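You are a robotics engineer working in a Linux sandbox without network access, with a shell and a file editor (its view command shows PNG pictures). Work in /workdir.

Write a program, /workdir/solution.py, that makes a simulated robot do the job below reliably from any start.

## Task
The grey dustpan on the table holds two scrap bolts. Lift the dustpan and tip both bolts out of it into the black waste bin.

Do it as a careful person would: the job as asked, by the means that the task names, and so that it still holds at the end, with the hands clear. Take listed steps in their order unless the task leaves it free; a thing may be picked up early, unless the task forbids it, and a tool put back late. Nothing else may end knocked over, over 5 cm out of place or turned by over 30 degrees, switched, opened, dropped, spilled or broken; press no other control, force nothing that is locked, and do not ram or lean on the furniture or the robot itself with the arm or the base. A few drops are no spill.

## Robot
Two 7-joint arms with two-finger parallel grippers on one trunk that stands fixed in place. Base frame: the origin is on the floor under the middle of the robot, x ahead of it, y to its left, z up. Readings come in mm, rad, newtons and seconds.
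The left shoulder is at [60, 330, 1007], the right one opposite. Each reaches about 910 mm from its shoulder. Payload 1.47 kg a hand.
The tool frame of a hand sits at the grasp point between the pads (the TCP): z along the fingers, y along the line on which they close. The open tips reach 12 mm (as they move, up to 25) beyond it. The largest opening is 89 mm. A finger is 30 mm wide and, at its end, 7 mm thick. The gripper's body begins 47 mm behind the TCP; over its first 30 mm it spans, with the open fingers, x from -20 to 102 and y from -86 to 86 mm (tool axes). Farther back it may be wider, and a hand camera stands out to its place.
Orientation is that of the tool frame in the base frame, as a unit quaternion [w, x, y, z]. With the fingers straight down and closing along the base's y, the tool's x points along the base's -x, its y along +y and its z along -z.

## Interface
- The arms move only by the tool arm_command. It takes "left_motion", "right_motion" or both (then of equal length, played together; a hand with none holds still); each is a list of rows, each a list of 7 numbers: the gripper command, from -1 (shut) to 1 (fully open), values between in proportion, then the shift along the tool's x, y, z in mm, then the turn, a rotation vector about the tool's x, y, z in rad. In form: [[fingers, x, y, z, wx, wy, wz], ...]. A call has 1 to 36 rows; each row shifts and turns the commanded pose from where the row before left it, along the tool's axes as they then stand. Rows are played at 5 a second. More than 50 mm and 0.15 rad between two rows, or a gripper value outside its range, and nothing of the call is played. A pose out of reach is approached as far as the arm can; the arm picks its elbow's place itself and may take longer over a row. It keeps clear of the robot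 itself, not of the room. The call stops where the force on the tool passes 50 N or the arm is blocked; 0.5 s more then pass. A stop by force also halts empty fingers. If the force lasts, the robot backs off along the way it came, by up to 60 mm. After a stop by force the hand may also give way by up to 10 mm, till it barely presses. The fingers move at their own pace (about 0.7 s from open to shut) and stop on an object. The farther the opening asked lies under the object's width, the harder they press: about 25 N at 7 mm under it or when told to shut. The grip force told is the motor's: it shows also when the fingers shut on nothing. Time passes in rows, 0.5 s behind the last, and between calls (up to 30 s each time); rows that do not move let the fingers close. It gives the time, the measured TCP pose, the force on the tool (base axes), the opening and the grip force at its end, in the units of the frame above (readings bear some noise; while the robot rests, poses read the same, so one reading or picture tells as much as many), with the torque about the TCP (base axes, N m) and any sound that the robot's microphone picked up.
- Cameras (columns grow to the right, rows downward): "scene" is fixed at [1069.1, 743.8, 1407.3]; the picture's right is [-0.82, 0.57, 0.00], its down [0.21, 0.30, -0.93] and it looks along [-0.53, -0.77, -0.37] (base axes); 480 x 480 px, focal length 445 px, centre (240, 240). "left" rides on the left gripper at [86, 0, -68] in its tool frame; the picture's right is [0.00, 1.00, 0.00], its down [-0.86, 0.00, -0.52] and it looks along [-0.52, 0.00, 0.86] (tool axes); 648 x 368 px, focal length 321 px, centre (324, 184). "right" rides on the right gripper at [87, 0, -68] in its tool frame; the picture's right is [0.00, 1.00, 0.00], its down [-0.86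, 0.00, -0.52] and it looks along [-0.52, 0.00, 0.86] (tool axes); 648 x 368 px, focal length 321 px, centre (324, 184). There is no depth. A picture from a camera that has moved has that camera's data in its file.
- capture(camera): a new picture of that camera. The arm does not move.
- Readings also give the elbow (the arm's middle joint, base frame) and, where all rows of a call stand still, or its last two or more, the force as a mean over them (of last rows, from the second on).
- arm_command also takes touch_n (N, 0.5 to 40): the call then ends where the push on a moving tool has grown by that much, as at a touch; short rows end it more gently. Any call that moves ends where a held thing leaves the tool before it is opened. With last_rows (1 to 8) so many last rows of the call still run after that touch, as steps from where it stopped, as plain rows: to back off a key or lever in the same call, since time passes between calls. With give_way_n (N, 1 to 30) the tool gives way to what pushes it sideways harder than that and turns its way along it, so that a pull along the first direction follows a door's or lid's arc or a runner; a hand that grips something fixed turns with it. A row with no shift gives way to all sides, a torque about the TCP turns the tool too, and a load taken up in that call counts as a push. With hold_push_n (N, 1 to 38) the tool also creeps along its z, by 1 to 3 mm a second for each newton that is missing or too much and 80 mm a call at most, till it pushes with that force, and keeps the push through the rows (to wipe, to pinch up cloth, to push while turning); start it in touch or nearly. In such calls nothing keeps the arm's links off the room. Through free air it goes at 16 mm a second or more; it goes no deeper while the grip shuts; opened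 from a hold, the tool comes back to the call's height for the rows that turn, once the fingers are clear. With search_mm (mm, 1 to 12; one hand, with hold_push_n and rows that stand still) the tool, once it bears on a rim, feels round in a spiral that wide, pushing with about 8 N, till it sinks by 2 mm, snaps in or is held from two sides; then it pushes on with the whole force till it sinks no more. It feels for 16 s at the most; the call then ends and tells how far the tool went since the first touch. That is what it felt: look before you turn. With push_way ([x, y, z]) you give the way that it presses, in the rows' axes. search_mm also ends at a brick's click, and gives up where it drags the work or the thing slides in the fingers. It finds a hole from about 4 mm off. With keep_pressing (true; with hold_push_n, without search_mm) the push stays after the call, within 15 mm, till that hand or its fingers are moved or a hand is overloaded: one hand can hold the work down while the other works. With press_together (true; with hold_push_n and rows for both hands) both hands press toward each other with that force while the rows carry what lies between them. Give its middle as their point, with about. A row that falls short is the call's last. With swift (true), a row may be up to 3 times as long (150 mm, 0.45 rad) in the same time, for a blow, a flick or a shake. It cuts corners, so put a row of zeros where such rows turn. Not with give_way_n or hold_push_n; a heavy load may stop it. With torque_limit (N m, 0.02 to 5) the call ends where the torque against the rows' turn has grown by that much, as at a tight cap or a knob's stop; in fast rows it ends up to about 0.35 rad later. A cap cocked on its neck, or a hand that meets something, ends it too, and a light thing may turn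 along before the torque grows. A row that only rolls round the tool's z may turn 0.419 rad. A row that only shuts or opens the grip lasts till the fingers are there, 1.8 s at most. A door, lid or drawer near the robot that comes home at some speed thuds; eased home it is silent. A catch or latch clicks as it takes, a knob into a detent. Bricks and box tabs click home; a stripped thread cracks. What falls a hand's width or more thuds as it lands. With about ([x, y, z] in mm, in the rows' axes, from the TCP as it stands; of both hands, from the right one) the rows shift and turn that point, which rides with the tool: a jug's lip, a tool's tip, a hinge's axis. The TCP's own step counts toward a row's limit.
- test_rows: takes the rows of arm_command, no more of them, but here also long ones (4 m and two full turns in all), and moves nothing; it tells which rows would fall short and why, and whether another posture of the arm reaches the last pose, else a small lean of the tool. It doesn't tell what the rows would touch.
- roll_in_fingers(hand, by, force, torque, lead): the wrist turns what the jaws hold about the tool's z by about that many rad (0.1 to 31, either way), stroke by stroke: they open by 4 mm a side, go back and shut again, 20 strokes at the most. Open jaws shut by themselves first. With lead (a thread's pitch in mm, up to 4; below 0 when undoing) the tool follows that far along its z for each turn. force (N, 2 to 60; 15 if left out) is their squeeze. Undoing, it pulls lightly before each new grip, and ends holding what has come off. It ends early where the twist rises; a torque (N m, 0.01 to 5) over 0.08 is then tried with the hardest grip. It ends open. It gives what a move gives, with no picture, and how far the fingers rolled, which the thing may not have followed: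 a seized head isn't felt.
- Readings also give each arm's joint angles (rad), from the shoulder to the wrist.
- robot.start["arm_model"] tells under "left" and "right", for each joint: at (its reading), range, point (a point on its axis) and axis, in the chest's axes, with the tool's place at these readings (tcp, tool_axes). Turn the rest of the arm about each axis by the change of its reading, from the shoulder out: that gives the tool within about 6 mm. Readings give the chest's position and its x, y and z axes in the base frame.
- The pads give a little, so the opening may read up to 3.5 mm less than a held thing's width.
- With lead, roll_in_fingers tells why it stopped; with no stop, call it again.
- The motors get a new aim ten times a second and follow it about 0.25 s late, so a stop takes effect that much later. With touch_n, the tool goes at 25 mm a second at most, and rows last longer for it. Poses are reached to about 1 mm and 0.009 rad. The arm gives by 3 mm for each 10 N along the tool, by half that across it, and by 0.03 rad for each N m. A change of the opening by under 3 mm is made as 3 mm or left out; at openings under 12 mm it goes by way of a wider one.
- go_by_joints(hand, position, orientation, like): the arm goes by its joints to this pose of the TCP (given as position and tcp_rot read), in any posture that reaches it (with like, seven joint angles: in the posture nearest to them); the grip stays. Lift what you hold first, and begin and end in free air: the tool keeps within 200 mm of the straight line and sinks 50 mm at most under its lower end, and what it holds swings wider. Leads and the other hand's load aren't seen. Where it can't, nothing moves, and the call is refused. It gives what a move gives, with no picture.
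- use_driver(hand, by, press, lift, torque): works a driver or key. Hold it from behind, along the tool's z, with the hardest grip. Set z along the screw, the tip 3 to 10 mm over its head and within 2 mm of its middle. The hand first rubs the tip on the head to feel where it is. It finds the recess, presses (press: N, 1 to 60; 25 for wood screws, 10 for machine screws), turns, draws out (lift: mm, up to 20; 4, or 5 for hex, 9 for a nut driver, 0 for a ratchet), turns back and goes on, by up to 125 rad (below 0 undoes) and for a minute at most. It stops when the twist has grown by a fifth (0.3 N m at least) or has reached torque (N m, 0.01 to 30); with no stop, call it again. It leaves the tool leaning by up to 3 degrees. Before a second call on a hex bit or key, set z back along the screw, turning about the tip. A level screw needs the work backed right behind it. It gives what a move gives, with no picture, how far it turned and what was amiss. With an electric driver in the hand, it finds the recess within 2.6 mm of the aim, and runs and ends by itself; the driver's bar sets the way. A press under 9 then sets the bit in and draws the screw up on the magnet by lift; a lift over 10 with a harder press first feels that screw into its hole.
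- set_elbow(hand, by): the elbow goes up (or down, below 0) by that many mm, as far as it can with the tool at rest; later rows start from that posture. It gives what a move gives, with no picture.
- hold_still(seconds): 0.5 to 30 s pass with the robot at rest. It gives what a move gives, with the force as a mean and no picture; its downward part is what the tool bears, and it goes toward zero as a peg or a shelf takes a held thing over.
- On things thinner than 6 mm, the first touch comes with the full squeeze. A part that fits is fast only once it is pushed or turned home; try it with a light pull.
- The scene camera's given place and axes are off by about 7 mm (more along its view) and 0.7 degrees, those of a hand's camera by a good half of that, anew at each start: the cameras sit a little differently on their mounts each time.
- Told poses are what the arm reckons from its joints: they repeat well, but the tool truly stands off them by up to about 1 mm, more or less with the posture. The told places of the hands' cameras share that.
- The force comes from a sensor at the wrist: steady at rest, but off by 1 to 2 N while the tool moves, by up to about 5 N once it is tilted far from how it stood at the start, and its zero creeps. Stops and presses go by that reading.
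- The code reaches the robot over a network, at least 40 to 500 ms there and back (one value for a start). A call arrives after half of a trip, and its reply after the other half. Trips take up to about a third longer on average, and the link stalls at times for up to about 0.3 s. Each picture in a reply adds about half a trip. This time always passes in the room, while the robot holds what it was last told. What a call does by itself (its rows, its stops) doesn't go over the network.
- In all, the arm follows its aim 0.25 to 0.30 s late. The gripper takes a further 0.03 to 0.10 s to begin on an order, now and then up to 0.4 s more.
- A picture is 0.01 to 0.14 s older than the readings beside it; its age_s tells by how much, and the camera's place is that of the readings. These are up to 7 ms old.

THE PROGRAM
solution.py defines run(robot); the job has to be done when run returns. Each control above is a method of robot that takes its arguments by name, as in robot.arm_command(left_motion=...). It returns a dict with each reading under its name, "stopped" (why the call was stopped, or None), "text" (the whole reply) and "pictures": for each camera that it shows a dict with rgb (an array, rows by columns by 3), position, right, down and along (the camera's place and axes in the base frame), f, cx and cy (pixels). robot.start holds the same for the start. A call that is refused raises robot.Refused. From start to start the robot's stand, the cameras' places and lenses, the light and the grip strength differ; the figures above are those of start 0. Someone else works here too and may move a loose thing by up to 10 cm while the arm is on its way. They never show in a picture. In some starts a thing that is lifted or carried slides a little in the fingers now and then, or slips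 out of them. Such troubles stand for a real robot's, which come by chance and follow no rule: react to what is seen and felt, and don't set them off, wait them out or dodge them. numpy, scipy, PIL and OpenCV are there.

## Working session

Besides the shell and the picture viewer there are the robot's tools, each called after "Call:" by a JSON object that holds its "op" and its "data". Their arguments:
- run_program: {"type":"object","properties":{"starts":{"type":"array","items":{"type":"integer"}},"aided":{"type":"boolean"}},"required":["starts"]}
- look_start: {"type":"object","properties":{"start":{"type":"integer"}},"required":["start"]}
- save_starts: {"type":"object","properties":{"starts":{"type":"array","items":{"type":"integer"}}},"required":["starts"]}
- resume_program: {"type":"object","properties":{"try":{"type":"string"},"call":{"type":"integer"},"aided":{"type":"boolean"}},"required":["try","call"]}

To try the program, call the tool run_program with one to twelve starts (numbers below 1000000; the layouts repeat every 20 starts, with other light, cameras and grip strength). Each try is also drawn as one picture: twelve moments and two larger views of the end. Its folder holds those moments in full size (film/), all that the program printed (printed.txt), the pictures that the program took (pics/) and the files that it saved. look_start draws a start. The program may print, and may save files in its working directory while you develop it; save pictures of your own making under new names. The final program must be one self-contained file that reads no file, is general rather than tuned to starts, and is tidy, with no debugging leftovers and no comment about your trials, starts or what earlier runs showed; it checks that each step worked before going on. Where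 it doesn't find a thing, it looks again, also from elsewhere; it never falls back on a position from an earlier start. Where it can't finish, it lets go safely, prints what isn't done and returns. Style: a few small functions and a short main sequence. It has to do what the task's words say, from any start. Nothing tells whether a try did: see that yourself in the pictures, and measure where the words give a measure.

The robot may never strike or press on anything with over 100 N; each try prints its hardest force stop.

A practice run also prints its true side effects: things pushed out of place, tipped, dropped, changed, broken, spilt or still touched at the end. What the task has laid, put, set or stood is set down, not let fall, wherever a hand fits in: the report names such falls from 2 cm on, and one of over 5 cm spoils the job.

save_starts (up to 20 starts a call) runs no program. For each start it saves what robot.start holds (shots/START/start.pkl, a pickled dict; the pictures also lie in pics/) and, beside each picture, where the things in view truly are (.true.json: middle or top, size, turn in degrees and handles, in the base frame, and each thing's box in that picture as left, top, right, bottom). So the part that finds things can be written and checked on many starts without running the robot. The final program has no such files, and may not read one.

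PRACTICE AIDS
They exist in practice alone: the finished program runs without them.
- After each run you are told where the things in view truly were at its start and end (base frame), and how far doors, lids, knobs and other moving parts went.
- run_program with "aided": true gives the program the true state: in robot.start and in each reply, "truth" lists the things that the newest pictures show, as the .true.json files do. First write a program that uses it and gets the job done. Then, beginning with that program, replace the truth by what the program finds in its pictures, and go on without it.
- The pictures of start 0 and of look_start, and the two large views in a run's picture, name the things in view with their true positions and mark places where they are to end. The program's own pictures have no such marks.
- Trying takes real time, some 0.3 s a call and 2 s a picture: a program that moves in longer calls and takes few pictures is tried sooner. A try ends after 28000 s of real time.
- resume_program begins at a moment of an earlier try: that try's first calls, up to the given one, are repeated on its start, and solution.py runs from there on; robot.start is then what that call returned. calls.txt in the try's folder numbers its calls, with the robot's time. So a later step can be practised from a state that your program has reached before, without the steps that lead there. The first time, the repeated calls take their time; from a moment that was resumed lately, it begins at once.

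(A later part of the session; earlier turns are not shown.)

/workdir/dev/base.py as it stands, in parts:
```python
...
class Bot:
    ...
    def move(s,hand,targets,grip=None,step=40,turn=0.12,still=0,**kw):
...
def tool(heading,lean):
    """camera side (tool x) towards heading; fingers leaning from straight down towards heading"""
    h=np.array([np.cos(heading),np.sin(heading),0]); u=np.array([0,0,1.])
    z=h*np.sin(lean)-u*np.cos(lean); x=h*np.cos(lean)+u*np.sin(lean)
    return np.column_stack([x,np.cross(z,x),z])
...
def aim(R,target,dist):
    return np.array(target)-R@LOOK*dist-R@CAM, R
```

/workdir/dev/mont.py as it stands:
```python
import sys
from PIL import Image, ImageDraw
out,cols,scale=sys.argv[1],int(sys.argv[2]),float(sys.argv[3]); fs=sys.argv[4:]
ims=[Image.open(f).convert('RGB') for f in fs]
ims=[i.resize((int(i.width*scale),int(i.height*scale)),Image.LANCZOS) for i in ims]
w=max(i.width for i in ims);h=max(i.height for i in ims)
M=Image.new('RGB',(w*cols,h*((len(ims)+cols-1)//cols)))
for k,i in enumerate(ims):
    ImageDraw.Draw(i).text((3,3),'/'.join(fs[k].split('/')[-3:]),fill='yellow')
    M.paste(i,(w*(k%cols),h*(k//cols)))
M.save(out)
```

```bash
cd /workdir; cut -c1-330 runs/003_start0/printed.txt | sed "s/\['stopped.*//" | head -42; cat runs/003_start0/calls.txt | head -20
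```

```text
right t 2.8 at [ 484.4 -405.3 1238.9] err [-0.   0.7  0.4] 0.008 F [-0.2, 0.7, 0.0] T [-0.07, -0.03, -0.02] w 88.9 0.0 q [1.094, -0.354, -0.944, 1.456, -0.314, 1.716, -3.065] []
left t 8.6 at [639.8 445.5 855.7] err [-0.2  0.4  0.7] 0.002 F [-1.4, 1.0, -0.5] T [-0.15, -0.11, 0.19] w 61.9 0.1 q [-0.199, 1.061, -0.627, 1.112, 1.29, 1.941, -2.409] []
left t 11.8 at [639.9 384.4 819.9] err [-0.1 -0.1 -0.1] 0.002 F [-1.5, 1.2, -0.5] T [-0.15, -0.12, 0.2] w 61.9 0.0 q [-0.063, 1.007, -0.593, 1.314, 1.299, 1.803, -2.466] []
    [('dustpan', [640.0, 258.0, 802.0], -90.0, 0), ('waste bin', [705.0, -186.0, 906.0], -90.0, 0), ('bolt', [670.0, 220.0, 782.0], -90.0, 0), ('bolt', [610.0, 220.0, 782.0], -90.0, 0)]
left t 14.3 at [639.8 384.4 820.1] err [-0.2 -0.1  0.1] 0.005 F [-1.2, 0.9, 0.4] T [-0.03, -0.15, 0.26] w 22.1 25.0 q [-0.066, 1.011, -0.592, 1.307, 1.295, 1.806, -2.466] []
    [('dustpan', [640.0, 258.0, 802.0], -90.0, 0), ('waste bin', [705.0, -186.0, 906.0], -90.0, 0), ('bolt', [670.0, 220.0, 782.0], -90.0, 0), ('bolt', [610.0, 220.0, 782.0], -90.0, 0)]
left t 17.2 at [640.6 384.5 849.6] err [ 0.6  0.  -0.4] 0.003 F [-1.6, 1.0, -2.7] T [0.12, -0.16, 0.2] w 22.1 24.9 q [-0.052, 0.969, -0.621, 1.309, 1.297, 1.843, -2.431] []
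    [('dustpan', [640.0, 260.0, 820.0], -90.0, 6), ('waste bin', [705.0, -186.0, 906.0], -90.0, 0), ('bolt', [670.0, 224.0, 797.0], -90.0, 6), ('bolt', [610.0, 224.0, 797.0], -90.0, 6)]
left t 22.3 at [ 639.5  385.5 1129.5] err [-0.5  1.  -0.5] 0.006 F [-1.8, 1.4, -3.3] T [0.07, -0.13, 0.23] w 22.1 24.7 q [-0.192, 0.74, -0.607, 0.902, 1.353, 2.142, -1.911] []
    [('dustpan', [640.0, 311.0, 1032.0], -90.0, 54), ('waste bin', [705.0, -186.0, 906.0], -90.0, 0), ('bolt', [671.0, 269.0, 942.0], -87.0, 53), ('bolt', [611.0, 126.0, 779.0], -92.0, 0)]
left t 28.4 at [ 425.9   37.6 1129.6] err [ 0.5 -0.  -2.4] 0.005 F [-2.9, 1.8, -3.2] T [-0.08, -0.17, 0.06] w 22.1 25.3 q [0.316, -0.63, 0.433, 2.576, 0.953, 0.157, -0.731] []
    [('dustpan', [481.0, -6.0, 1029.0], -38.0, 56), ('waste bin', [705.0, -186.0, 906.0], -90.0, 0), ('bolt', [688.0, -12.0, 776.0], -86.0, 119), ('bolt', [611.0, 126.0, 779.0], -92.0, 0)]
left t 32.6 at [ 435.7   29.  1168.1] err [-0.1 -0.4  0.1] 0.007 F [-2.6, 1.1, -3.2] T [-0.09, -0.24, 0.09] w 22.1 24.5 q [0.051, -0.637, 0.524, 2.349, 0.674, 0.541, -0.48] []
10 [] 
    [('dustpan', [477.0, -3.0, 1057.0], -37.0, 66), ('waste bin', [705.0, -186.0, 906.0], -90.0, 0), ('bolt', [688.0, -12.0, 776.0], -86.0, 119), ('bolt', [611.0, 126.0, 779.0], -92.0, 0)]
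left t 35.3 at [ 443.1   22.9 1192.5] err [-0.4 -0.3  0.1] 0.004 F [-2.3, 1.1, -3.7] T [-0.14, -0.27, 0.06] w 22.1 24.5 q [-0.023, -0.574, 0.539, 2.182, 0.565, 0.719, -0.4] []
15 [] 
    [('dustpan', [476.0, -3.0, 1078.0], -38.0, 71), ('waste bin', [705.0, -186.0, 906.0], -90.0, 0), ('bolt', [688.0, -12.0, 776.0], -86.0, 119), ('bolt', [611.0, 126.0, 779.0], -92.0, 0)]
left t 38.1 at [ 453.1   15.9 1215.6] err [ 0.3  0.2 -0.3] 0.004 F [-1.9, 0.9, -3.1] T [-0.11, -0.24, 0.05] w 22.1 24.4 q [-0.093, -0.473, 0.579, 1.986, 0.45, 0.89, -0.312] []
20 [] 
    [('dustpan', [478.0, -4.0, 1097.0], -38.0, 76), ('waste bin', [705.0, -186.0, 906.0], -90.0, 0), ('bolt', [688.0, -12.0, 776.0], -86.0, 119), ('bolt', [611.0, 126.0, 779.0], -92.0, 0)]
left t 40.9 at [ 463.7    7.5 1238.6] err [-0.1  0.5  0.3] 0.006 F [-1.9, 0.8, -3.3] T [-0.13, -0.29, 0.05] w 22.1 24.9 q [-0.147, -0.353, 0.639, 1.784, 0.34, 1.04, -0.225] []
25 [] 
    [('dustpan', [481.0, -6.0, 1118.0], -38.0, 81), ('waste bin', [705.0, -186.0, 906.0], -90.0, 0), ('bolt', [688.0, -12.0, 776.0], -86.0, 119), ('bolt', [611.0, 126.0, 779.0], -92.0, 0)]
left t 44.7 at [ 476.3   -3.2 1259.2] err [ 0.2 -0.3 -0.1] 0.005 F [-1.4, 0.3, -3.4] T [-0.09, -0.26, 0.05] w 22.1 24.9 q [-0.187, -0.159, 0.752, 1.517, 0.162, 1.225, -0.103] []
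30 [] 
    [('dustpan', [485.0, -10.0, 1137.0], -36.0, 86), ('waste bin', [705.0, -186.0, 906.0], -90.0, 0), ('bolt', [688.0, -12.0, 776.0], -86.0, 119), ('bolt', [611.0, 126.0, 779.0], -92.0, 0)]
left t 47.4 at [ 490.   -14.2 1278.7] err [ 0.1 -0.3 -0.2] 0.002 F [-1.2, 0.4, -3.0] T [-0.1, -0.24, 0.04] w 22.1 25.3 q [-0.112, 0.101, 0.873, 1.204, -0.106, 1.435, 0.058] []
35 [] 
    [('dustpan', [491.0, -15.0, 1156.0], 141.0, 90), ('waste bin', [705.0, -186.0, 906.0], -90.0, 0), ('bolt', [688.0, -12.0, 776.0], -86.0, 119), ('bolt', [611.0, 126.0, 779.0], -92.0, 0)]
left t 52.0 at [ 505.2  -25.6 1297.2] err [0.2 0.4 0.3] 0.005 F [-0.8, 0.5, -2.9] T [-0.13, -0.21, 0.01] w 22.1 25.4 q [0.337, 0.489, 0.826, 0.567, -0.489, 1.836, 0.138] []
40 [] 
    [('dustpan', [498.0, -21.0, 1175.0], 147.0, 95), ('waste bin', [705.0, -186.0, 906.0], -90.0, 0), ('bolt', [688.0, -12.0, 776.0], -86.0, 119), ('bolt', [611.0, 126.0, 779.0], -92.0, 0)]
left t 54.0 at [ 504.9  -26.8 1297.2] err [-16.3  12.2 -15.9] 0.08 F [-0.7, 0.4, -2.8] T [-0.11, -0.19, 0.01] w 22.1 24.5 q [0.492, 0.572, 0.738, 0.365, -0.548, 1.929, 0.112] []
45 ['left hand out of reach, approached as far as the arm can: row 1 (row 1: the arm is stretched; short by 8.0 mm and 0.017 rad)'] 
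    [('dustpan', [497.0, -22.0, 1175.0], 143.0, 95), ('waste bin', [705.0, -186.0, 906.0], -90.0, 0), ('bolt', [688.0, -12.0, 776.0], -86.0, 119), ('bolt', [611.0, 126.0, 779.0], -92.0, 0)]
left t 55.5 at [ 504.8  -26.9 1297.4] err [-33.7  25.9 -30. ] 0.167 F [-0.7, 0.4, -2.7] T [-0.12, -0.18, 0.01] w 22.1 24.4 q [0.492, 0.572, 0.738, 0.365, -0.548, 1.929, 0.112] []
50 ['left hand out of reach, approached as far as the arm can: row 1 (row 1: the arm is stretched; short by 10.0 mm and 0.035 rad)'] 
    [('dustpan', [498.0, -22.0, 1175.0], 143.0, 95), ('waste bin', [705.0, -186.0, 906.0], -90.0, 0), ('bolt', [688.0, -12.0, 776.0], -86.0, 119), ('bolt', [611.0, 126.0, 779.0], -92.0, 0)]
left t 60.1 at [ 424.7   38.3 1131.2] err [-0.7  0.7 -0.8] 0.015 F [-2.6, 1.8, -3.3] T [-0.09, -0.16, 0.04] w 22.1 25.2 q [0.11, -0.698, 0.585, 2.541, 1.131, 0.29, -0.841] []
left t 67.1 at [646.  379.9 851. ] err [ 6.  -4.6  1. ] 0.017 F [-1.7, 2.0, -0.8] T [-0.29, 0.15, 0.06] w 22.1 24.8 q [-0.194, 0.915, -0.368, 1.295, 1.141, 1.728, -2.395] []
    [('dustpan', [644.0, 254.0, 822.0], -91.0, 7), ('waste bin', [705.0, -186.0, 906.0], -90.0, 0), ('bolt', [688.0, -12.0, 776.0], -86.0, 119), ('bolt', [609.0, 59.0, 779.0], -92.0, 0)]
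1 2.8 s arm_command
2 8.6 s arm_command
3 11.8 s arm_command
4 12.2 s capture
5 14.3 s arm_command
6 14.6 s capture
7 17.2 s arm_command
8 17.6 s capture
9 18.1 s capture
10 22.3 s arm_command
11 22.7 s capture
12 23.2 s capture
13 28.4 s arm_command
14 28.7 s capture
15 29.2 s capture
16 29.7 s capture
17 32.6 s arm_command
18 32.9 s capture
19 35.3 s arm_command
20 35.7 s capture
```

View /workdir/runs/003_start0/film.png

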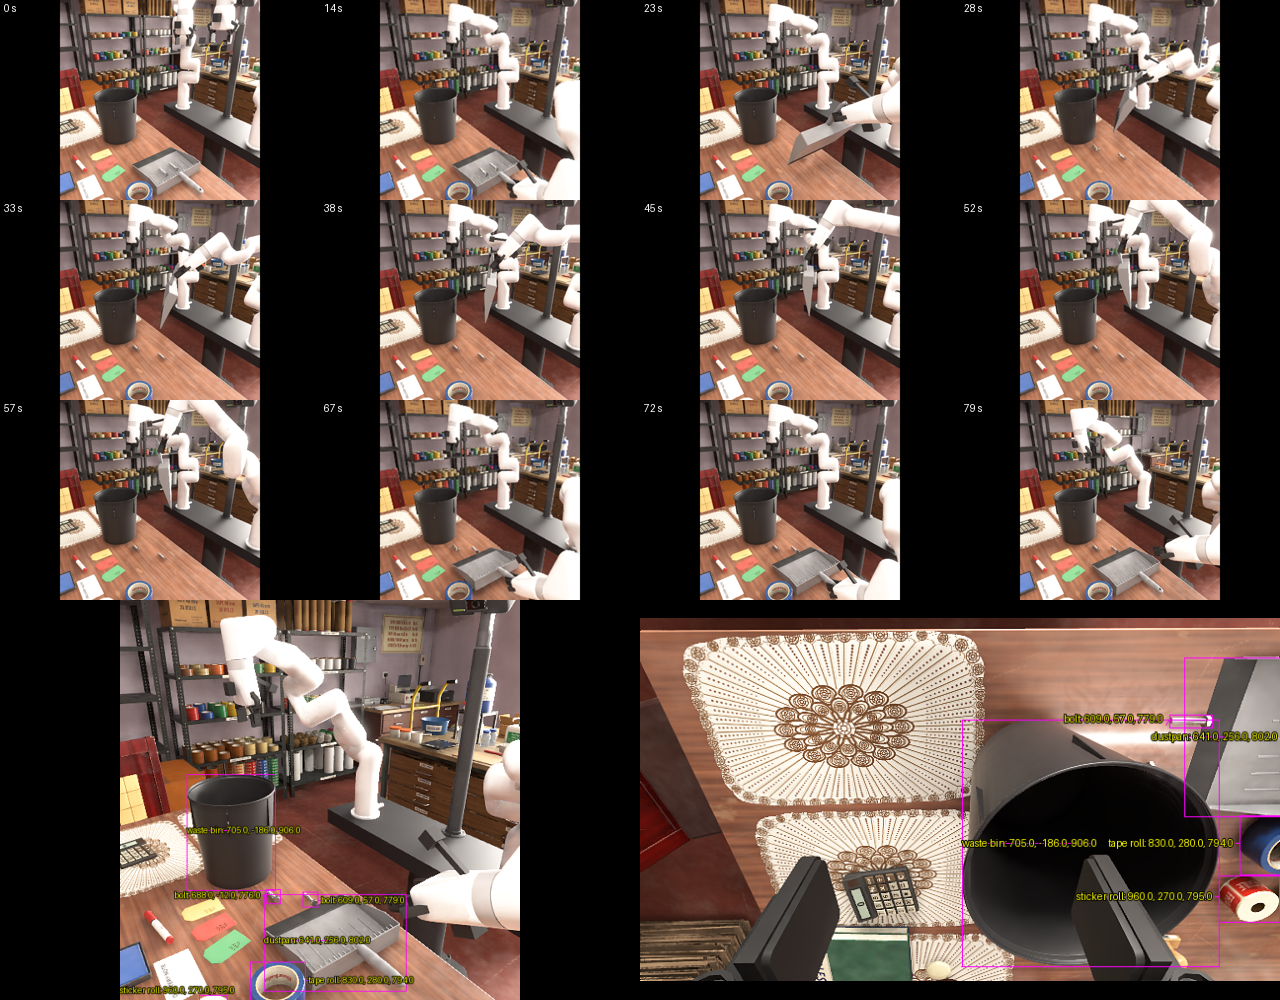

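```bash
cd /workdir; cat > dev/e3.py <<'E'
D=np.radians
def run(robot):
    b=Bot(robot)
    T={t['name']:t for t in robot.start['truth']}
    c=np.array(T['dustpan']['centre']); bn=np.array(T['waste bin']['centre'])
    LEAN,DIST,H=D(45),150,36
    yaw=D(T['dustpan']['yaw'])
    Rp=Rot.from_euler('z',yaw).as_matrix(); lip=np.array([c[0],c[1],770])+Rp[:,0]*171.5
    G=tool(np.pi,LEAN); g=np.array([-DIST,-121,H])
    def hand(lip,yaw,tilt=0):
        R=Rot.from_euler('ZY',[yaw,tilt]).as_matrix(); return lip+R@g, R@G
    def see(cams=('scene',)):
        for cam in cams: r=robot.capture(camera=cam)
        print('   ',[(t['name'],t['centre'],t['yaw'],t['tilt']) for t in r['truth'] if t['name'] in('bolt','dustpan','waste bin')])
    b.move('left',[aim(tool(D(-90),D(60)),[c[0]-60,c[1]-100,900],430)])
    p,R=hand(lip,yaw)
    b.move('right',[(p+[-30,-60,330],R),(p+[0,0,70],R)],grip=-0.2); see(('right',))
    b.move('right',[(p,R)],step=15,still=3); see(('right',))
    b.move('right',[(p,R)],grip=-1,still=4); see(('right',))
    b.move('right',[hand(lip+[0,0,30],yaw)],step=8,still=4); see(('right','left','scene'))
    b.move('right',[hand(lip+[0,0,310],yaw)],step=25,still=4); see(('right','scene'))
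    psi=D(-115); u=np.array([np.cos(psi),np.sin(psi),0])
    lip2=np.array([bn[0],bn[1],1042+25])-u*20
    b.move('right',[hand(lip2+[0,0,15],psi)],step=25,turn=.08,still=4); see(('left','right','scene'))
    for t in (20,25,30,35,40,45,50,55,60):
        b.move('right',[hand(lip2,psi,D(t))],step=15,turn=.04,still=4); print(t,[l for l in b.r['text'].split('\n') if 'sound' in l or 'short' in l], list(b.r)[18:]); see(('left','right','scene') if t in (25,40,60) else ('scene',))
    b.move('right',[hand(lip2+[0,0,15],psi)],step=25,turn=.08)
    b.move('right',[hand(lip+[0,0,310],yaw),hand(lip+[0,0,30],yaw)],step=30,turn=.1,still=3); see(('right','scene'))
    b.move('right',[hand(lip,yaw)],step=5,still=3); see(('right','scene'))
    b.move('right',[hand(lip,yaw)],grip=-0.2,still=3)
    b.move('right',[(p+[0,0,70],R),(p+[-30,-60,330],R)])
    b.move('right',[aim(tool(D(0),D(31)),[bn[0],bn[1],800],500)]); see(('right',))
E
cat dev/base.py dev/e3.py > solution.py
```

```text
(no output)
```

Call:
{"op": "run_program", "data": {"starts": [0], "aided": true}}

```text
start 0: the program ran to its end; ended at 82 s after 53 calls; force stops 0; side effects: none; picture: runs/004_start0/film.png
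truly, at the start (base frame, mm): dustpan middle [640.0, 258.0, 802.0], turned -90.0 degrees; waste bin middle [705.0, -186.0, 906.0], turned -90.0 degrees; bolt middle [670.0, 220.0, 782.0], turned -90.0 degrees; bolt middle [610.0, 220.0, 782.0], turned -90.0 degrees
truly, at the end (base frame, mm): dustpan middle [640.0, 259.0, 802.0], turned -90.0 degrees; waste bin middle [705.0, -186.0, 906.0], turned -90.0 degrees; bolt middle [671.0, 162.0, 783.0], turned -91.0 degrees; bolt middle [613.0, 162.0, 783.0], turned -90.0 degrees
, 906.0], -90.0, 0)]
right t 54.3 at [ 627.3  -65.8 1210.1] err [-0.4 -0.3 -0.4] 0.004 F [0.5, 0.0, -2.1] T [0.0, 0.43, 0.08] w 3.1 22.6 q [0.234, 0.061, -0.084, 1.979, 2.028, 1.155, -2.192] []
55 [] ['right_gripper_force', 'right_joint angles', 'right_elbow', "right joints allow a turn about the tool's z of", 'chest position', 'chest axes', 'truth', 'pictures']
    [('dustpan', [744.0, -103.0, 1224.0], -115.0, 55), ('waste bin', [705.0, -186.0, 906.0], -90.0, 0)]
right t 57.1 at [ 622.8  -77.  1215.3] err [0.5 0.  0.4] 0.006 F [0.4, 0.0, -2.2] T [0.01, 0.42, 0.08] w 3.1 22.7 q [0.216, 0.059, -0.094, 2.019, 2.096, 1.248, -2.241] []
60 [] ['right_gripper_force', 'right_joint angles', 'right_elbow', "right joints allow a turn about the tool's z of", 'chest position', 'chest axes', 'truth', 'pictures']
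    [('dustpan', [738.0, -115.0, 1230.0], -116.0, 60), ('waste bin', [705.0, -186.0, 906.0], -90.0, 0)]
right t 62.5 at [ 666.4   19.5 1118.4] err [-0.8  0.3  0.4] 0.007 F [-0.2, 0.3, -2.8] T [0.19, 0.33, -0.01] w 3.1 22.5 q [0.538, 0.353, -0.173, 1.435, 0.764, 0.866, -1.1] []
right t 67.7 at [517.8 236.2 837.2] err [-1.2 -0.3  1.2] 0.003 F [-0.2, 0.5, -2.5] T [-0.05, 0.37, -0.02] w 3.1 22.4 q [0.682, 0.773, 0.168, 1.518, 1.037, 0.494, -1.651] []
    [('dustpan', [639.0, 258.0, 831.0], -89.0, 1), ('waste bin', [705.0, -186.0, 906.0], -90.0, 0), ('bolt', [669.0, 162.0, 811.0], -91.0, 1), ('bolt', [611.0, 161.0, 812.0], -90.0, 1)]
right t 71.6 at [519.4 236.8 806.7] err [0.4 0.3 0.7] 0.005 F [0.0, 1.0, -1.2] T [-0.25, 0.04, 0.06] w 2.9 22.7 q [0.668, 0.838, 0.195, 1.496, 1.059, 0.456, -1.712] []
    [('dustpan', [640.0, 259.0, 802.0], -89.0, 0), ('waste bin', [705.0, -186.0, 906.0], -90.0, 0), ('bolt', [671.0, 162.0, 783.0], -91.0, 1), ('bolt', [613.0, 162.0, 783.0], -90.0, 1)]
right t 74.3 at [519.3 236.9 805.6] err [ 0.3  0.4 -0.4] 0.006 F [-0.1, 0.7, 0.7] T [-0.15, -0.01, 0.0] w 35.9 0.0 q [0.663, 0.843, 0.201, 1.494, 1.063, 0.461, -1.714] []
right t 77.1 at [ 489.3  176.6 1136.3] err [0.3 0.1 0.3] 0.008 F [0.0, 0.7, 0.9] T [-0.16, 0.0, 0.01] w 35.9 0.1 q [0.689, 0.251, 0.028, 1.51, 0.716, 0.935, -1.154] []
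right t 80.9 at [ 667.9 -185.4 1198.3] err [0.5 0.6 0.9] 0.005 F [0.1, 0.2, -0.6] T [-0.03, -0.02, -0.01] w 35.9 0.1 q [0.494, 0.148, -0.239, 1.412, -0.12, 1.061, 0.297] []
    [('dustpan', [640.0, 259.0, 802.0], -90.0, 0), ('waste bin', [705.0, -186.0, 906.0], -90.0, 0), ('bolt', [671.0, 162.0, 783.0], -91.0, 0), ('bolt', [613.0, 162.0, 783.0], -90.0, 0)]
```

```bash
cd /workdir; cut -c1-330 runs/004_start0/printed.txt | sed "s/\['right_gr.*//; s/('waste bin[^)]*)//" | head -36; ls runs/004_start0/pics/*.png | xargs -n1 basename | tr '\n' ' '; python3 dev/mont.py view/m.png 3 1 $(ls runs/004_start0/pics/*_{left,right}.png | grep -v 000_ | sort | sed -n '2p;3p;5p;8p;9p;12p;13p;14p;17p')
```

```text
left t 3.9 at [ 580.2  349.9 1167.7] err [ 0.2  0.2 -0.4] 0.003 F [-2.3, 0.7, -0.1] T [-0.07, -0.17, 0.3] w 88.9 0.0 q [0.037, 0.442, -0.723, 1.269, 1.213, 2.1, -1.97] []
right t 9.3 at [519.3 236.4 876.2] err [ 0.3 -0.1  0.2] 0.002 F [-0.5, 0.3, 0.3] T [-0.07, -0.05, -0.03] w 35.1 0.1 q [0.707, 0.705, 0.126, 1.522, 0.993, 0.545, -1.571] []
    [('dustpan', [640.0, 258.0, 802.0], -90.0, 0), , ('bolt', [670.0, 220.0, 782.0], -90.0, 0), ('bolt', [610.0, 220.0, 782.0], -90.0, 0)]
right t 12.2 at [519.4 236.8 806.6] err [0.4 0.3 0.6] 0.001 F [-0.3, 0.5, 0.6] T [-0.11, -0.03, -0.02] w 35.1 0.1 q [0.691, 0.836, 0.164, 1.492, 1.094, 0.469, -1.723] []
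    [('dustpan', [640.0, 258.0, 802.0], -90.0, 0), , ('bolt', [670.0, 220.0, 782.0], -90.0, 0), ('bolt', [610.0, 220.0, 782.0], -90.0, 0)]
right t 14.7 at [519.5 237.  806.3] err [0.5 0.5 0.3] 0.004 F [-0.3, 0.5, 2.5] T [-0.08, 0.01, -0.05] w 2.9 22.6 q [0.689, 0.838, 0.166, 1.492, 1.096, 0.469, -1.724] []
    [('dustpan', [640.0, 258.0, 802.0], -90.0, 0), , ('bolt', [670.0, 220.0, 782.0], -90.0, 0), ('bolt', [610.0, 220.0, 782.0], -90.0, 0)]
right t 17.6 at [518.8 236.  835. ] err [-0.2 -0.5 -1. ] 0.002 F [-0.3, 0.6, -2.7] T [-0.07, 0.36, -0.03] w 3.1 22.2 q [0.702, 0.775, 0.145, 1.515, 1.054, 0.497, -1.656] []
    [('dustpan', [640.0, 257.0, 829.0], -90.0, 1), , ('bolt', [669.0, 219.0, 809.0], -90.0, 1), ('bolt', [609.0, 219.0, 810.0], -90.0, 1)]
right t 23.1 at [ 517.2  237.5 1116.5] err [-1.8  1.   0.5] 0.008 F [-0.2, 0.7, -2.8] T [-0.08, 0.38, -0.01] w 3.1 22.6 q [0.78, 0.499, -0.033, 1.215, 0.7, 0.956, -1.098] []
    [('dustpan', [638.0, 260.0, 1111.0], -89.0, 1), , ('bolt', [668.0, 222.0, 1091.0], -89.0, 1), ('bolt', [608.0, 221.0, 1092.0], -89.0, 1)]
right t 28.0 at [ 666.7   18.8 1116.8] err [-0.5 -0.4 -1.2] 0.007 F [-0.4, 0.6, -2.8] T [0.11, 0.31, -0.06] w 3.1 23.1 q [0.52, 0.353, -0.154, 1.438, 0.763, 0.864, -1.101] []
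    [('dustpan', [785.0, -13.0, 1110.0], -115.0, 1), , ('bolt', [742.0, -34.0, 1091.0], -115.0, 1)]
right t 32.9 at [ 6.5840e+02 -1.0000e-01  1.1524e+03] err [0.2 0.  0.3] 0.004 F [-0.3, 0.2, -2.4] T [0.11, 0.37, -0.04] w 3.1 22.7 q [0.4, 0.213, -0.059, 1.658, 1.257, 0.752, -1.548] []
20 [] 
    [('dustpan', [778.0, -31.0, 1154.0], -114.0, 20), , ('bolt', [717.0, -96.0, 1104.0], -115.0, 19)]
right t 35.7 at [ 655.1   -7.1 1163.3] err [0.3 0.2 0.3] 0.005 F [-0.1, 0.3, -2.6] T [0.12, 0.38, -0.01] w 3.1 22.3 q [0.374, 0.178, -0.047, 1.705, 1.393, 0.759, -1.66] []
25 [] 
    [('dustpan', [774.0, -39.0, 1167.0], -115.0, 25), ]
right t 39.5 at [ 651.   -15.1 1173.3] err [-0.1  0.2  0.1] 0.006 F [0.0, 0.3, -2.2] T [0.05, 0.41, -0.01] w 3.1 22.5 q [0.344, 0.152, -0.044, 1.747, 1.529, 0.805, -1.777] []
30 [] 
    [('dustpan', [770.0, -46.0, 1178.0], -115.0, 30), ]
right t 42.2 at [ 647.4  -24.4 1182.5] err [ 0.4 -0.3 -0. ] 0.003 F [-0.1, 0.3, -2.5] T [0.08, 0.4, -0.01] w 3.1 22.2 q [0.319, 0.126, -0.047, 1.789, 1.644, 0.85, -1.878] []
35 [] 
    [('dustpan', [766.0, -57.0, 1190.0], -115.0, 35), ]
right t 45.0 at [ 642.1  -33.2 1190.9] err [-0.5  0.4 -0.1] 0.002 F [0.3, 0.1, -2.6] T [0.09, 0.4, 0.05] w 3.1 22.6 q [0.297, 0.101, -0.052, 1.838, 1.758, 0.909, -1.97] []
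40 [] 
    [('dustpan', [760.0, -67.0, 1200.0], -115.0, 40), ]
right t 48.7 at [ 637.5  -44.  1198.5] err [-0.4 -0.3 -0. ] 0.003 F [0.0, 0.1, -2.4] T [0.05, 0.42, 0.01] w 3.1 22.5 q [0.276, 0.082, -0.061, 1.887, 1.866, 0.979, -2.056] []
45 [] 
    [('dustpan', [755.0, -79.0, 1209.0], -115.0, 45), ]
right t 51.4 at [ 633.7  -54.1 1204.9] err [ 0.8  0.2 -0.1] 0.005 F [0.1, 0.0, -2.2] T [0.03, 0.43, 0.03] w 3.1 22.6 q [0.257, 0.07, -0.072, 1.932, 1.955, 1.058, -2.126] []
50 [] 
    [('dustpan', [750.0, -91.0, 1217.0], -116.0, 50), ]
right t 54.3 at [ 627.3  -65.8 1210.1] err [-0.4 -0.3 -0.4] 0.004 F [0.5, 0.0, -2.1] T [0.0, 0.43, 0.08] w 3.1 22.6 q [0.234, 0.061, -0.084, 1.979, 2.028, 1.155, -2.192] []
55 [] 
000_left.png 000_right.png 000_scene.png 004_right.png 006_right.png 009_right.png 011_right.png 012_left.png 013_scene.png 015_right.png 016_scene.png 018_left.png 019_right.png 020_scene.png 022_scene.png 024_left.png 025_right.png 026_scene.png 028_scene.png 030_scene.png 032_left.png 033_right.png 034_scene.png 036_scene.png 038_scene.png 040_scene.png 042_left.png 043_right.png 044_scene.png 048_right.png 049_scene.png 051_right.png 052_scene.png 057_right.png 
```

View /workdir/view/m.png

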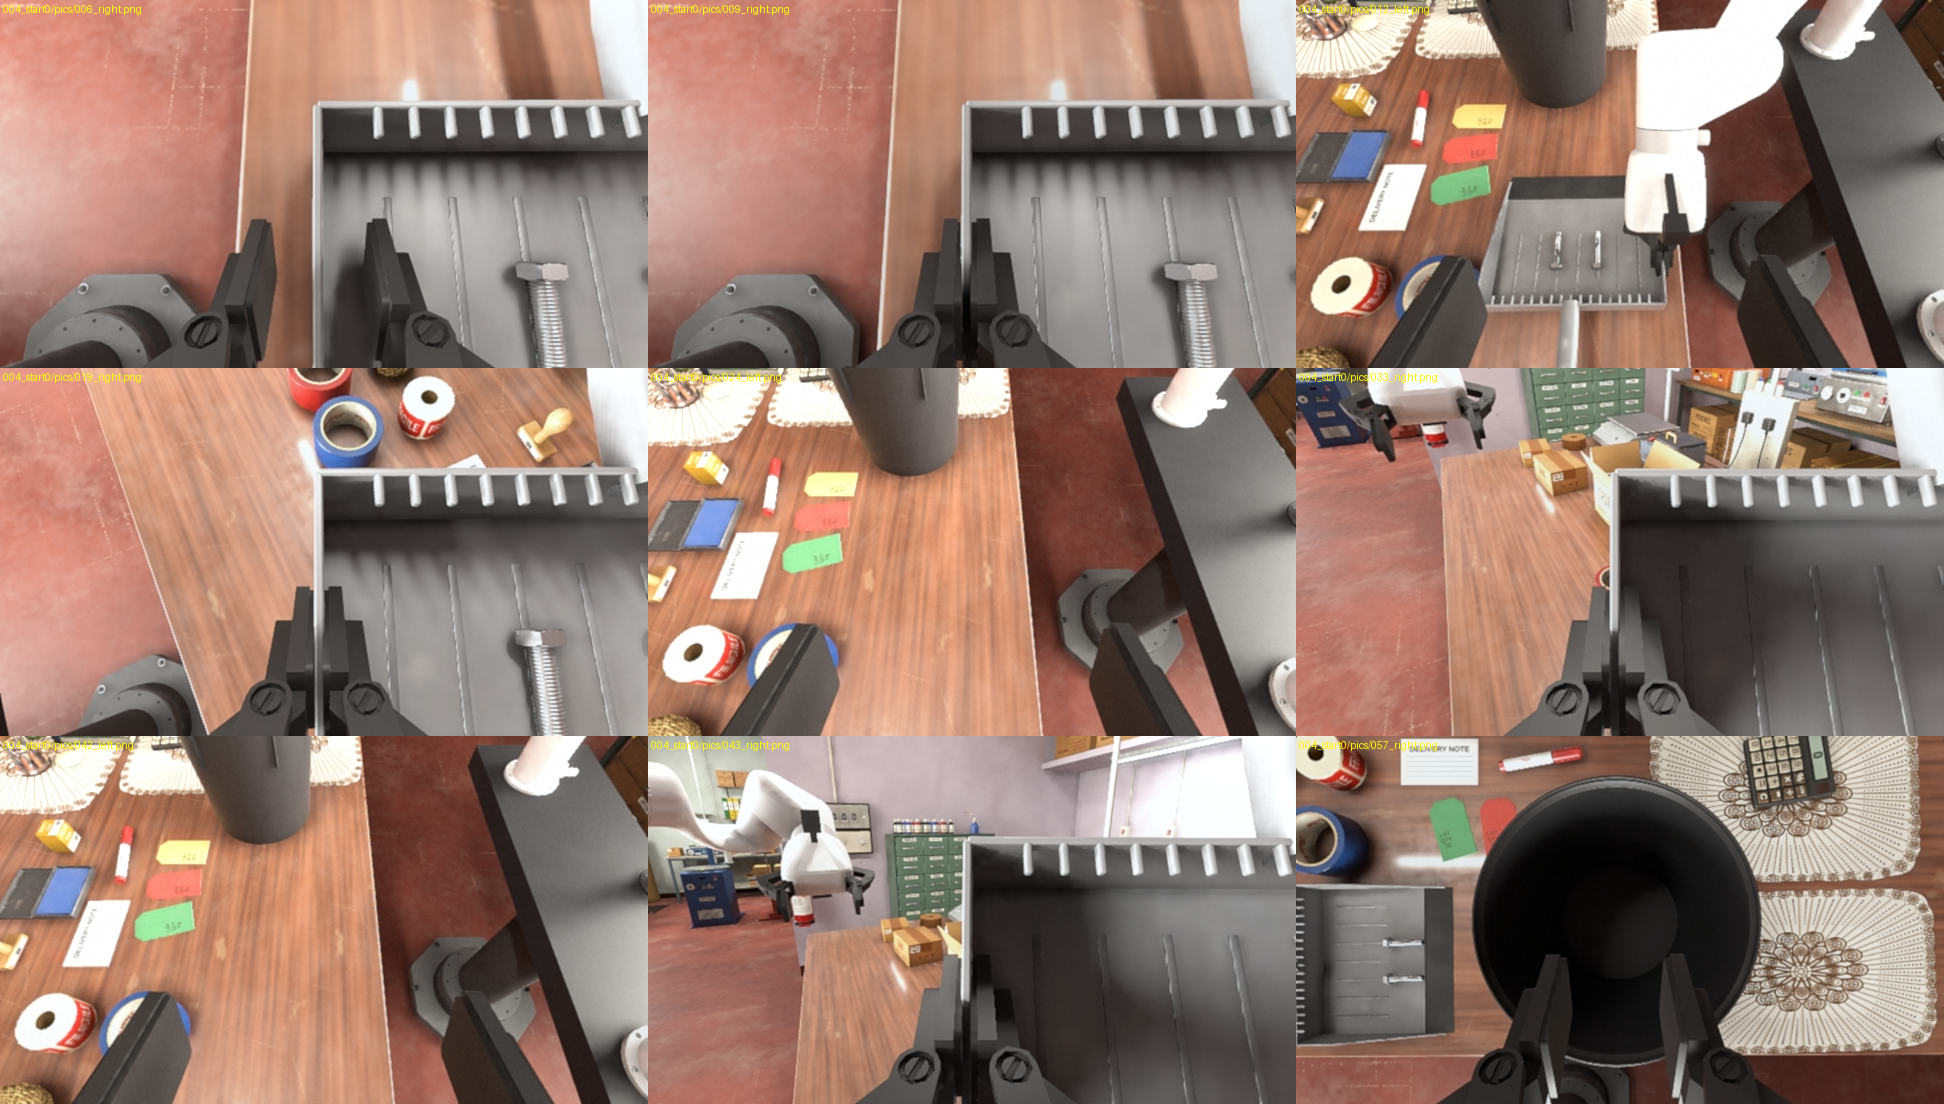

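```bash
cd /workdir; cat > dev/e4.py <<'E'
D=np.radians
def run(robot):
    b=Bot(robot)
    T={t['name']:t for t in robot.start['truth']}
    LEAN,DIST,H=D(45),150,36
    G=tool(np.pi,LEAN); g=np.array([-DIST,-121,H])
    def hand(lip,yaw,tilt=0):
        R=Rot.from_euler('ZY',[yaw,tilt]).as_matrix(); return lip+R@g, R@G
    def see(cams=('scene',)):
        for cam in cams:
            r=robot.capture(camera=cam); T.update({t['name']:t for t in r['truth']})
        print('   SEE',r['t'] if 't' in r else '',[(t['name'][:4],t['centre'],t['yaw'],t['tilt']) for t in r['truth'] if t['name'] in('bolt','dustpan','waste bin')])
    def pan():
        c=np.array(T['dustpan']['centre']); yaw=D(T['dustpan']['yaw'])
        return np.array([c[0],c[1],770])+171.5*np.array([np.cos(yaw),np.sin(yaw),0]), yaw
    def extra():
        std=('stopped','text','t','truth','pictures','chest position','chest axes')
        e={k:v for k,v in b.r.items() if k not in std and not k.startswith(('left_','right_','right joints','left joints'))}
        if e: print('   EXTRA',e)
    mv=b.move
    def move(*a,**k): mv(*a,**k); extra()
    b.move=move
    lip,yaw=pan()
    b.move('left',[aim(tool(D(-70),D(75)),[700,-100,1000],480)]); see()
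    lip,yaw=pan(); p,R=hand(lip,yaw)
    b.move('right',[(p+[-30,-60,330],R)],grip=-0.2); see()
    lip,yaw=pan(); p,R=hand(lip,yaw)
    b.move('right',[(p+[0,0,70],R)],grip=-0.2); see(('right',))
    lip,yaw=pan(); p,R=hand(lip,yaw)
    b.move('right',[(p+[0,0,70],R),(p,R)],step=15,still=3); see(('right',))
    b.move('right',[(p,R)],grip=-1,still=4)
    b.move('right',[hand(lip+[0,0,30],yaw)],step=8,still=1); see(('right',))
    b.move('right',[hand(lip+[0,0,310],yaw)],step=25,still=1); see(('right','left'))
    bn=np.array(T['waste bin']['centre'])
    psi=D(-115); u=np.array([np.cos(psi),np.sin(psi),0])
    lip2=np.array([bn[0],bn[1],1042+20])-u*35
    b.move('right',[hand(lip2+[0,0,15],psi)],step=25,turn=.08,still=1); see(('left',))
    bn=np.array(T['waste bin']['centre']); lip2=np.array([bn[0],bn[1],1042+20])-u*35
    t0=0
    for t in (40,60,70,75,80,85,90,100):
        b.move('right',[hand(lip2,psi,D(k)) for k in range(t0+5,t+1,5)],step=15,turn=.06,still=2); print(t); see(('left',)); t0=t
    see(('scene',))
    b.move('right',[hand(lip2+[0,0,15],psi,D(k)) for k in (80,60,40,20,0)],step=25,turn=.1)
    b.move('right',[hand(lip+[0,0,310],yaw),hand(lip+[0,0,30],yaw)],step=30,turn=.1,still=3); see(('right',))
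    b.move('right',[hand(lip,yaw)],step=5,still=3)
    b.move('right',[hand(lip,yaw)],grip=-0.2,still=3)
    b.move('right',[(p+[0,0,70],R),(p+[-30,-60,330],R)])
    b.move('right',[aim(tool(D(0),D(31)),[bn[0],bn[1],800],450)],grip=1); see(('right',))
E
cat dev/base.py dev/e4.py > solution.py
```

```text
(no output)
```

Call:
{"op": "run_program", "data": {"starts": [0,1,2], "aided": true}}

```text
start 0: the program ran to its end; ended at 83 s after 42 calls; force stops 2, the hardest at 50 N; side effects: none; picture: runs/005_start0/film.png
truly, at the start (base frame, mm): dustpan middle [640.0, 258.0, 802.0], turned -90.0 degrees; waste bin middle [705.0, -186.0, 906.0], turned -90.0 degrees; bolt middle [670.0, 220.0, 782.0], turned -90.0 degrees; bolt middle [610.0, 220.0, 782.0], turned -90.0 degrees
truly, at the end (base frame, mm): dustpan middle [643.0, 255.0, 802.0], turned -90.0 degrees; waste bin middle [702.0, -186.0, 906.0], turned -90.0 degrees; bolt middle [658.0, -160.0, 780.0], turned 43.0 degrees; bolt middle [706.0, -146.0, 782.0], turned 33.0 degrees; fibre tag middle [860.0, -70.0, 771.0], turned -90.0 degrees
.9 1203.6] err [0.3 1.  0.1] 0.005 F [1.2, -0.7, -1.7] T [-0.07, 0.19, 0.13] w 3.1 22.7 q [0.075, 0.314, -0.03, 2.208, 2.52, 2.115, -2.492] []
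   EXTRA {'stops so far': '1, the hardest at 50 N'}
100
   SEE  [('dust', [693.0, -210.0, 1225.0], 67.0, 100), ('wast', [702.0, -186.0, 906.0], -90.0, 0), ('bolt', [658.0, -160.0, 780.0], 43.0, 172), ('bolt', [706.0, -146.0, 782.0], 33.0, 59)]
   SEE  [('dust', [693.0, -210.0, 1225.0], 67.0, 100), ('wast', [702.0, -186.0, 906.0], -90.0, 0), ('bolt', [706.0, -146.0, 782.0], 33.0, 59)]
right t 56.3 at [ 673.5   31.7 1114.5] err [-0.  -1.1  1.5] 0.006 F [-0.4, 0.0, -0.7] T [0.01, 0.26, -0.04] w 3.1 22.3 q [0.518, 0.396, -0.134, 1.382, 0.735, 0.857, -1.072] []
   EXTRA {'stops so far': '1, the hardest at 50 N'}
STOP stopped in row 12 (right hand): the force on the tool passed its limit at 50 N (the readings are from after the stop); the commanded pose is now the measured one
right t 59.5 at [ 545.2  216.4 1097. ] err [ 26.2 -20.1 261. ] 0.139 F [-1.8, 0.4, -4.4] T [0.26, 0.2, -0.09] w 3.1 22.0 q [0.611, 0.51, 0.103, 1.288, 0.824, 0.908, -1.189] []
   EXTRA {'stops so far': '2, the hardest at 50 N', 'stopped in row 12 (right hand)': 'the force on the tool passed its limit at 50 N (the readings are from after the stop); the commanded pose is now the measured one'}
   SEE  [('dust', [670.0, 231.0, 1087.0], -93.0, 7), ('wast', [702.0, -186.0, 906.0], -90.0, 0)]
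right t 74.1 at [522.4 233.6 806.9] err [ 3.4 -2.9  0.9] 0.011 F [0.2, 0.9, -1.3] T [-0.18, 0.22, 0.06] w 3.1 21.9 q [0.628, 0.84, 0.246, 1.506, 1.004, 0.426, -1.677] []
   EXTRA {'stops so far': '2, the hardest at 50 N'}
right t 75.7 at [519.3 235.9 806.6] err [ 0.3 -0.6  0.6] 0.006 F [0.1, 0.7, 0.7] T [-0.16, 0.01, 0.02] w 35.9 0.1 q [0.628, 0.843, 0.25, 1.503, 1.0, 0.436, -1.676] []
   EXTRA {'stops so far': '2, the hardest at 50 N'}
right t 78.5 at [ 487.7  175.5 1134.9] err [-1.3 -1.  -1.1] 0.001 F [-0.5, 1.0, 1.2] T [-0.22, -0.06, -0.03] w 35.9 0.0 q [0.634, 0.246, 0.096, 1.52, 0.696, 0.927, -1.152] []
   EXTRA {'stops so far': '2, the hardest at 50 N'}
right t 82.2 at [ 668.5 -186.2 1148.1] err [ 1.2 -0.2  0.7] 0.005 F [-0.1, 0.5, -0.4] T [-0.06, -0.04, -0.03] w 88.9 0.0 q [0.431, 0.119, -0.171, 1.587, -0.141, 0.918, 0.325] []
   EXTRA {'stops so far': '2, the hardest at 50 N'}
   SEE  [('dust', [643.0, 255.0, 802.0], -90.0, 0), ('wast', [702.0, -186.0, 906.0], -90.0, 0), ('bolt', [658.0, -160.0, 780.0], 43.0, 172), ('bolt', [706.0, -146.0, 782.0], 33.0, 59)]

start 1: the program ran to its end; ended at 64 s after 41 calls; force stops 1, the hardest at 50 N; side effects: none; picture: runs/005_start1/film.png
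truly, at the start (base frame, mm): dustpan middle [690.0, 258.0, 802.0], turned -90.0 degrees; waste bin middle [755.0, -186.0, 906.0], turned -90.0 degrees; bolt middle [720.0, 220.0, 782.0], turned -90.0 degrees; bolt middle [660.0, 220.0, 782.0], turned -90.0 degrees
truly, at the end (base frame, mm): dustpan middle [690.0, 259.0, 802.0], turned -90.0 degrees; waste bin middle [755.0, -186.0, 906.0], turned -90.0 degrees
0.54] w 3.3 25.5 q [0.049, 0.356, -0.002, 1.997, 2.44, 1.845, -2.428] []
90
   SEE  [('dust', [756.0, -183.0, 1233.0], 129.0, 90), ('wast', [755.0, -186.0, 906.0], -90.0, 0), ('bolt', [684.0, -183.0, 783.0], -101.0, 60), ('bolt', [800.0, -182.0, 782.0], -154.0, 60)]
right t 44.5 at [ 634.8 -158.9 1203.8] err [ 0.7 -0.   0.3] 0.007 F [-5.3, 1.2, -6.5] T [0.52, 0.78, -0.43] w 3.3 26.1 q [0.014, 0.438, 0.03, 2.007, 2.512, 2.039, -2.459] []
100
   SEE  [('dust', [745.0, -210.0, 1225.0], 67.0, 99), ('wast', [755.0, -186.0, 906.0], -90.0, 0), ('bolt', [684.0, -183.0, 783.0], -101.0, 60), ('bolt', [800.0, -182.0, 782.0], -154.0, 60)]
   SEE  [('dust', [745.0, -210.0, 1225.0], 67.0, 99), ('wast', [755.0, -186.0, 906.0], -90.0, 0), ('bolt', [684.0, -183.0, 783.0], -101.0, 60), ('bolt', [800.0, -182.0, 782.0], -154.0, 60)]
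right t 49.9 at [ 722.1   33.7 1114.2] err [-1.4  0.9  1.2] 0.007 F [-1.0, 1.3, -4.8] T [0.26, 0.01, -0.13] w 3.3 25.4 q [0.506, 0.606, -0.216, 1.077, 0.798, 0.983, -1.061] []
right t 55.0 at [568.1 235.5 834.7] err [-0.9 -1.  -1.3] 0.006 F [-1.3, 1.6, -5.2] T [0.17, 0.15, -0.12] w 3.3 25.4 q [0.71, 0.897, 0.044, 1.3, 1.009, 0.634, -1.593] []
   SEE  [('dust', [689.0, 258.0, 829.0], -90.0, 1), ('wast', [755.0, -186.0, 906.0], -90.0, 0)]
right t 57.7 at [569.2 236.  806.8] err [ 0.2 -0.5  0.8] 0.005 F [-1.3, 1.1, -4.4] T [0.13, -0.07, -0.1] w 2.6 25.7 q [0.695, 0.951, 0.072, 1.285, 1.031, 0.595, -1.649] []
right t 59.2 at [568.8 237.  805.7] err [-0.2  0.5 -0.3] 0.01 F [-1.8, 1.1, -2.5] T [0.17, -0.2, -0.17] w 36.0 0.2 q [0.695, 0.955, 0.075, 1.281, 1.037, 0.593, -1.641] []
right t 61.8 at [ 537.1  179.1 1118.3] err [ -1.9   2.6 -17.7] 0.037 F [-1.5, 3.7, -22.3] T [-0.15, 0.12, -0.16] w 36.0 0.1 q [0.703, 0.431, -0.068, 1.285, 0.735, 1.056, -1.171] []
STOP stopped in row 5 (right hand): the force on the tool passed its limit at 50 N (the readings are from after the stop) (hand on the other arm); the commanded pose is now the measured one
right t 63.3 at [ 555.5  127.9 1119. ] err [-161.8  313.9  -28.4] 1.319 F [-1.4, -0.1, -3.0] T [0.14, -0.17, -0.09] w 88.8 0.0 q [0.77, 0.312, -0.15, 1.422, 0.496, 0.951, -0.881] []
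   EXTRA {'stops so far': '1, the hardest at 50 N', 'stopped in row 5 (right hand)': 'the force on the tool passed its limit at 50 N (the readings are from after the stop) (hand on the other arm); the commanded pose is now the measured one'}
   SEE  [('dust', [690.0, 259.0, 802.0], -90.0, 0), ('wast', [755.0, -186.0, 906.0], -90.0, 0)]

start 2: the program ran to its end; ended at 64 s after 41 calls; force stops 1, the hardest at 57 N; side effects: none; picture: runs/005_start2/film.png
truly, at the start (base frame, mm): dustpan middle [690.0, 208.0, 802.0], turned -90.0 degrees; waste bin middle [755.0, -236.0, 906.0], turned -90.0 degrees; bolt middle [720.0, 170.0, 782.0], turned -90.0 degrees; bolt middle [660.0, 170.0, 782.0], turned -90.0 degrees
truly, at the end (base frame, mm): dustpan middle [685.0, 198.0, 802.0], turned -90.0 degrees; waste bin middle [755.0, -236.0, 906.0], turned -90.0 degrees; bolt middle [738.0, -184.0, 781.0], turned 102.0 degrees; bolt middle [719.0, -248.0, 781.0], turned -71.0 degrees; fibre tag middle [910.0, -120.0, 771.0], turned -90.0 degrees
5, 0.44, -0.028, 2.018, 2.487, 2.1, -2.386] []
100
   SEE  [('dust', [747.0, -254.0, 1220.0], 67.0, 104), ('wast', [755.0, -236.0, 906.0], -90.0, 0), ('bolt', [738.0, -184.0, 781.0], 102.0, 119), ('bolt', [719.0, -248.0, 781.0], -71.0, 119)]
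   SEE  [('dust', [748.0, -254.0, 1220.0], 67.0, 104), ('wast', [755.0, -236.0, 906.0], -90.0, 0), ('bolt', [738.0, -184.0, 781.0], 102.0, 119), ('bolt', [719.0, -248.0, 781.0], -71.0, 119)]
right t 45.5 at [ 723.5  -17.3 1112.9] err [-0.  -0.1 -0.1] 0.003 F [-0.2, -0.1, -2.0] T [0.15, 0.23, -0.03] w 3.3 25.4 q [0.45, 0.534, -0.229, 1.18, 0.827, 1.009, -1.152] []
STOP stopped in row 15 (right hand): the held thing left the tool; the commanded pose is now the measured one
right t 49.1 at [568.4 186.5 957.2] err [ -0.6   0.  121.2] 0.004 F [-0.1, 0.2, 0.2] T [-0.04, -0.02, -0.05] w 0.0 22.2 q [0.689, 0.604, -0.037, 1.45, 0.948, 0.785, -1.506] []
   EXTRA {'heard': 'thud', 'stopped in row 15 (right hand)': 'the held thing left the tool; the commanded pose is now the measured one'}
   SEE  [('dust', [693.0, 198.0, 802.0], -90.0, 0), ('wast', [755.0, -236.0, 906.0], -90.0, 0)]
right t 56.7 at [573.8 189.3 844.3] err [ 4.8  2.8 38.3] 0.043 F [-8.9, -8.2, 41.7] T [0.12, 0.17, 0.06] w 0.0 23.1 q [0.611, 0.787, 0.094, 1.47, 1.103, 0.613, -1.773] []
STOP stopped in row 3 (right hand): the force on the tool passed its limit at 57 N (the readings are from after the stop); the commanded pose is now the measured one
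right t 57.8 at [569.5 187.1 797.3] err [ 0.5  0.6 -8.7] 0.016 F [-1.1, -0.5, 2.7] T [-0.04, -0.07, -0.04] w 42.2 0.1 q [0.644, 0.866, 0.056, 1.442, 1.121, 0.613, -1.773] []
   EXTRA {'stops so far': '1, the hardest at 57 N', 'stopped in row 3 (right hand)': 'the force on the tool passed its limit at 57 N (the readings are from after the stop); the commanded pose is now the measured one'}
right t 60.2 at [ 536.7  129.  1111.6] err [ -2.3   2.5 -24.4] 0.067 F [-0.4, 3.8, -23.8] T [-0.99, 0.34, 0.02] w 35.6 0.1 q [0.658, 0.332, -0.093, 1.421, 0.747, 1.094, -1.237] []
   EXTRA {'stops so far': '1, the hardest at 57 N'}
right t 63.6 at [ 718.2 -239.5 1159.3] err [ 0.9 -3.5 11.9] 0.063 F [0.1, 0.1, 0.0] T [-0.02, 0.01, -0.01] w 88.8 0.0 q [0.572, 0.255, -0.506, 1.44, 0.133, 0.901, 0.08] []
   EXTRA {'stops so far': '1, the hardest at 57 N'}
   SEE  [('dust', [685.0, 198.0, 802.0], -90.0, 0), ('wast', [755.0, -236.0, 906.0], -90.0, 0), ('bolt', [738.0, -184.0, 781.0], 102.0, 119), ('bolt', [719.0, -248.0, 781.0], -71.0, 119)]
```

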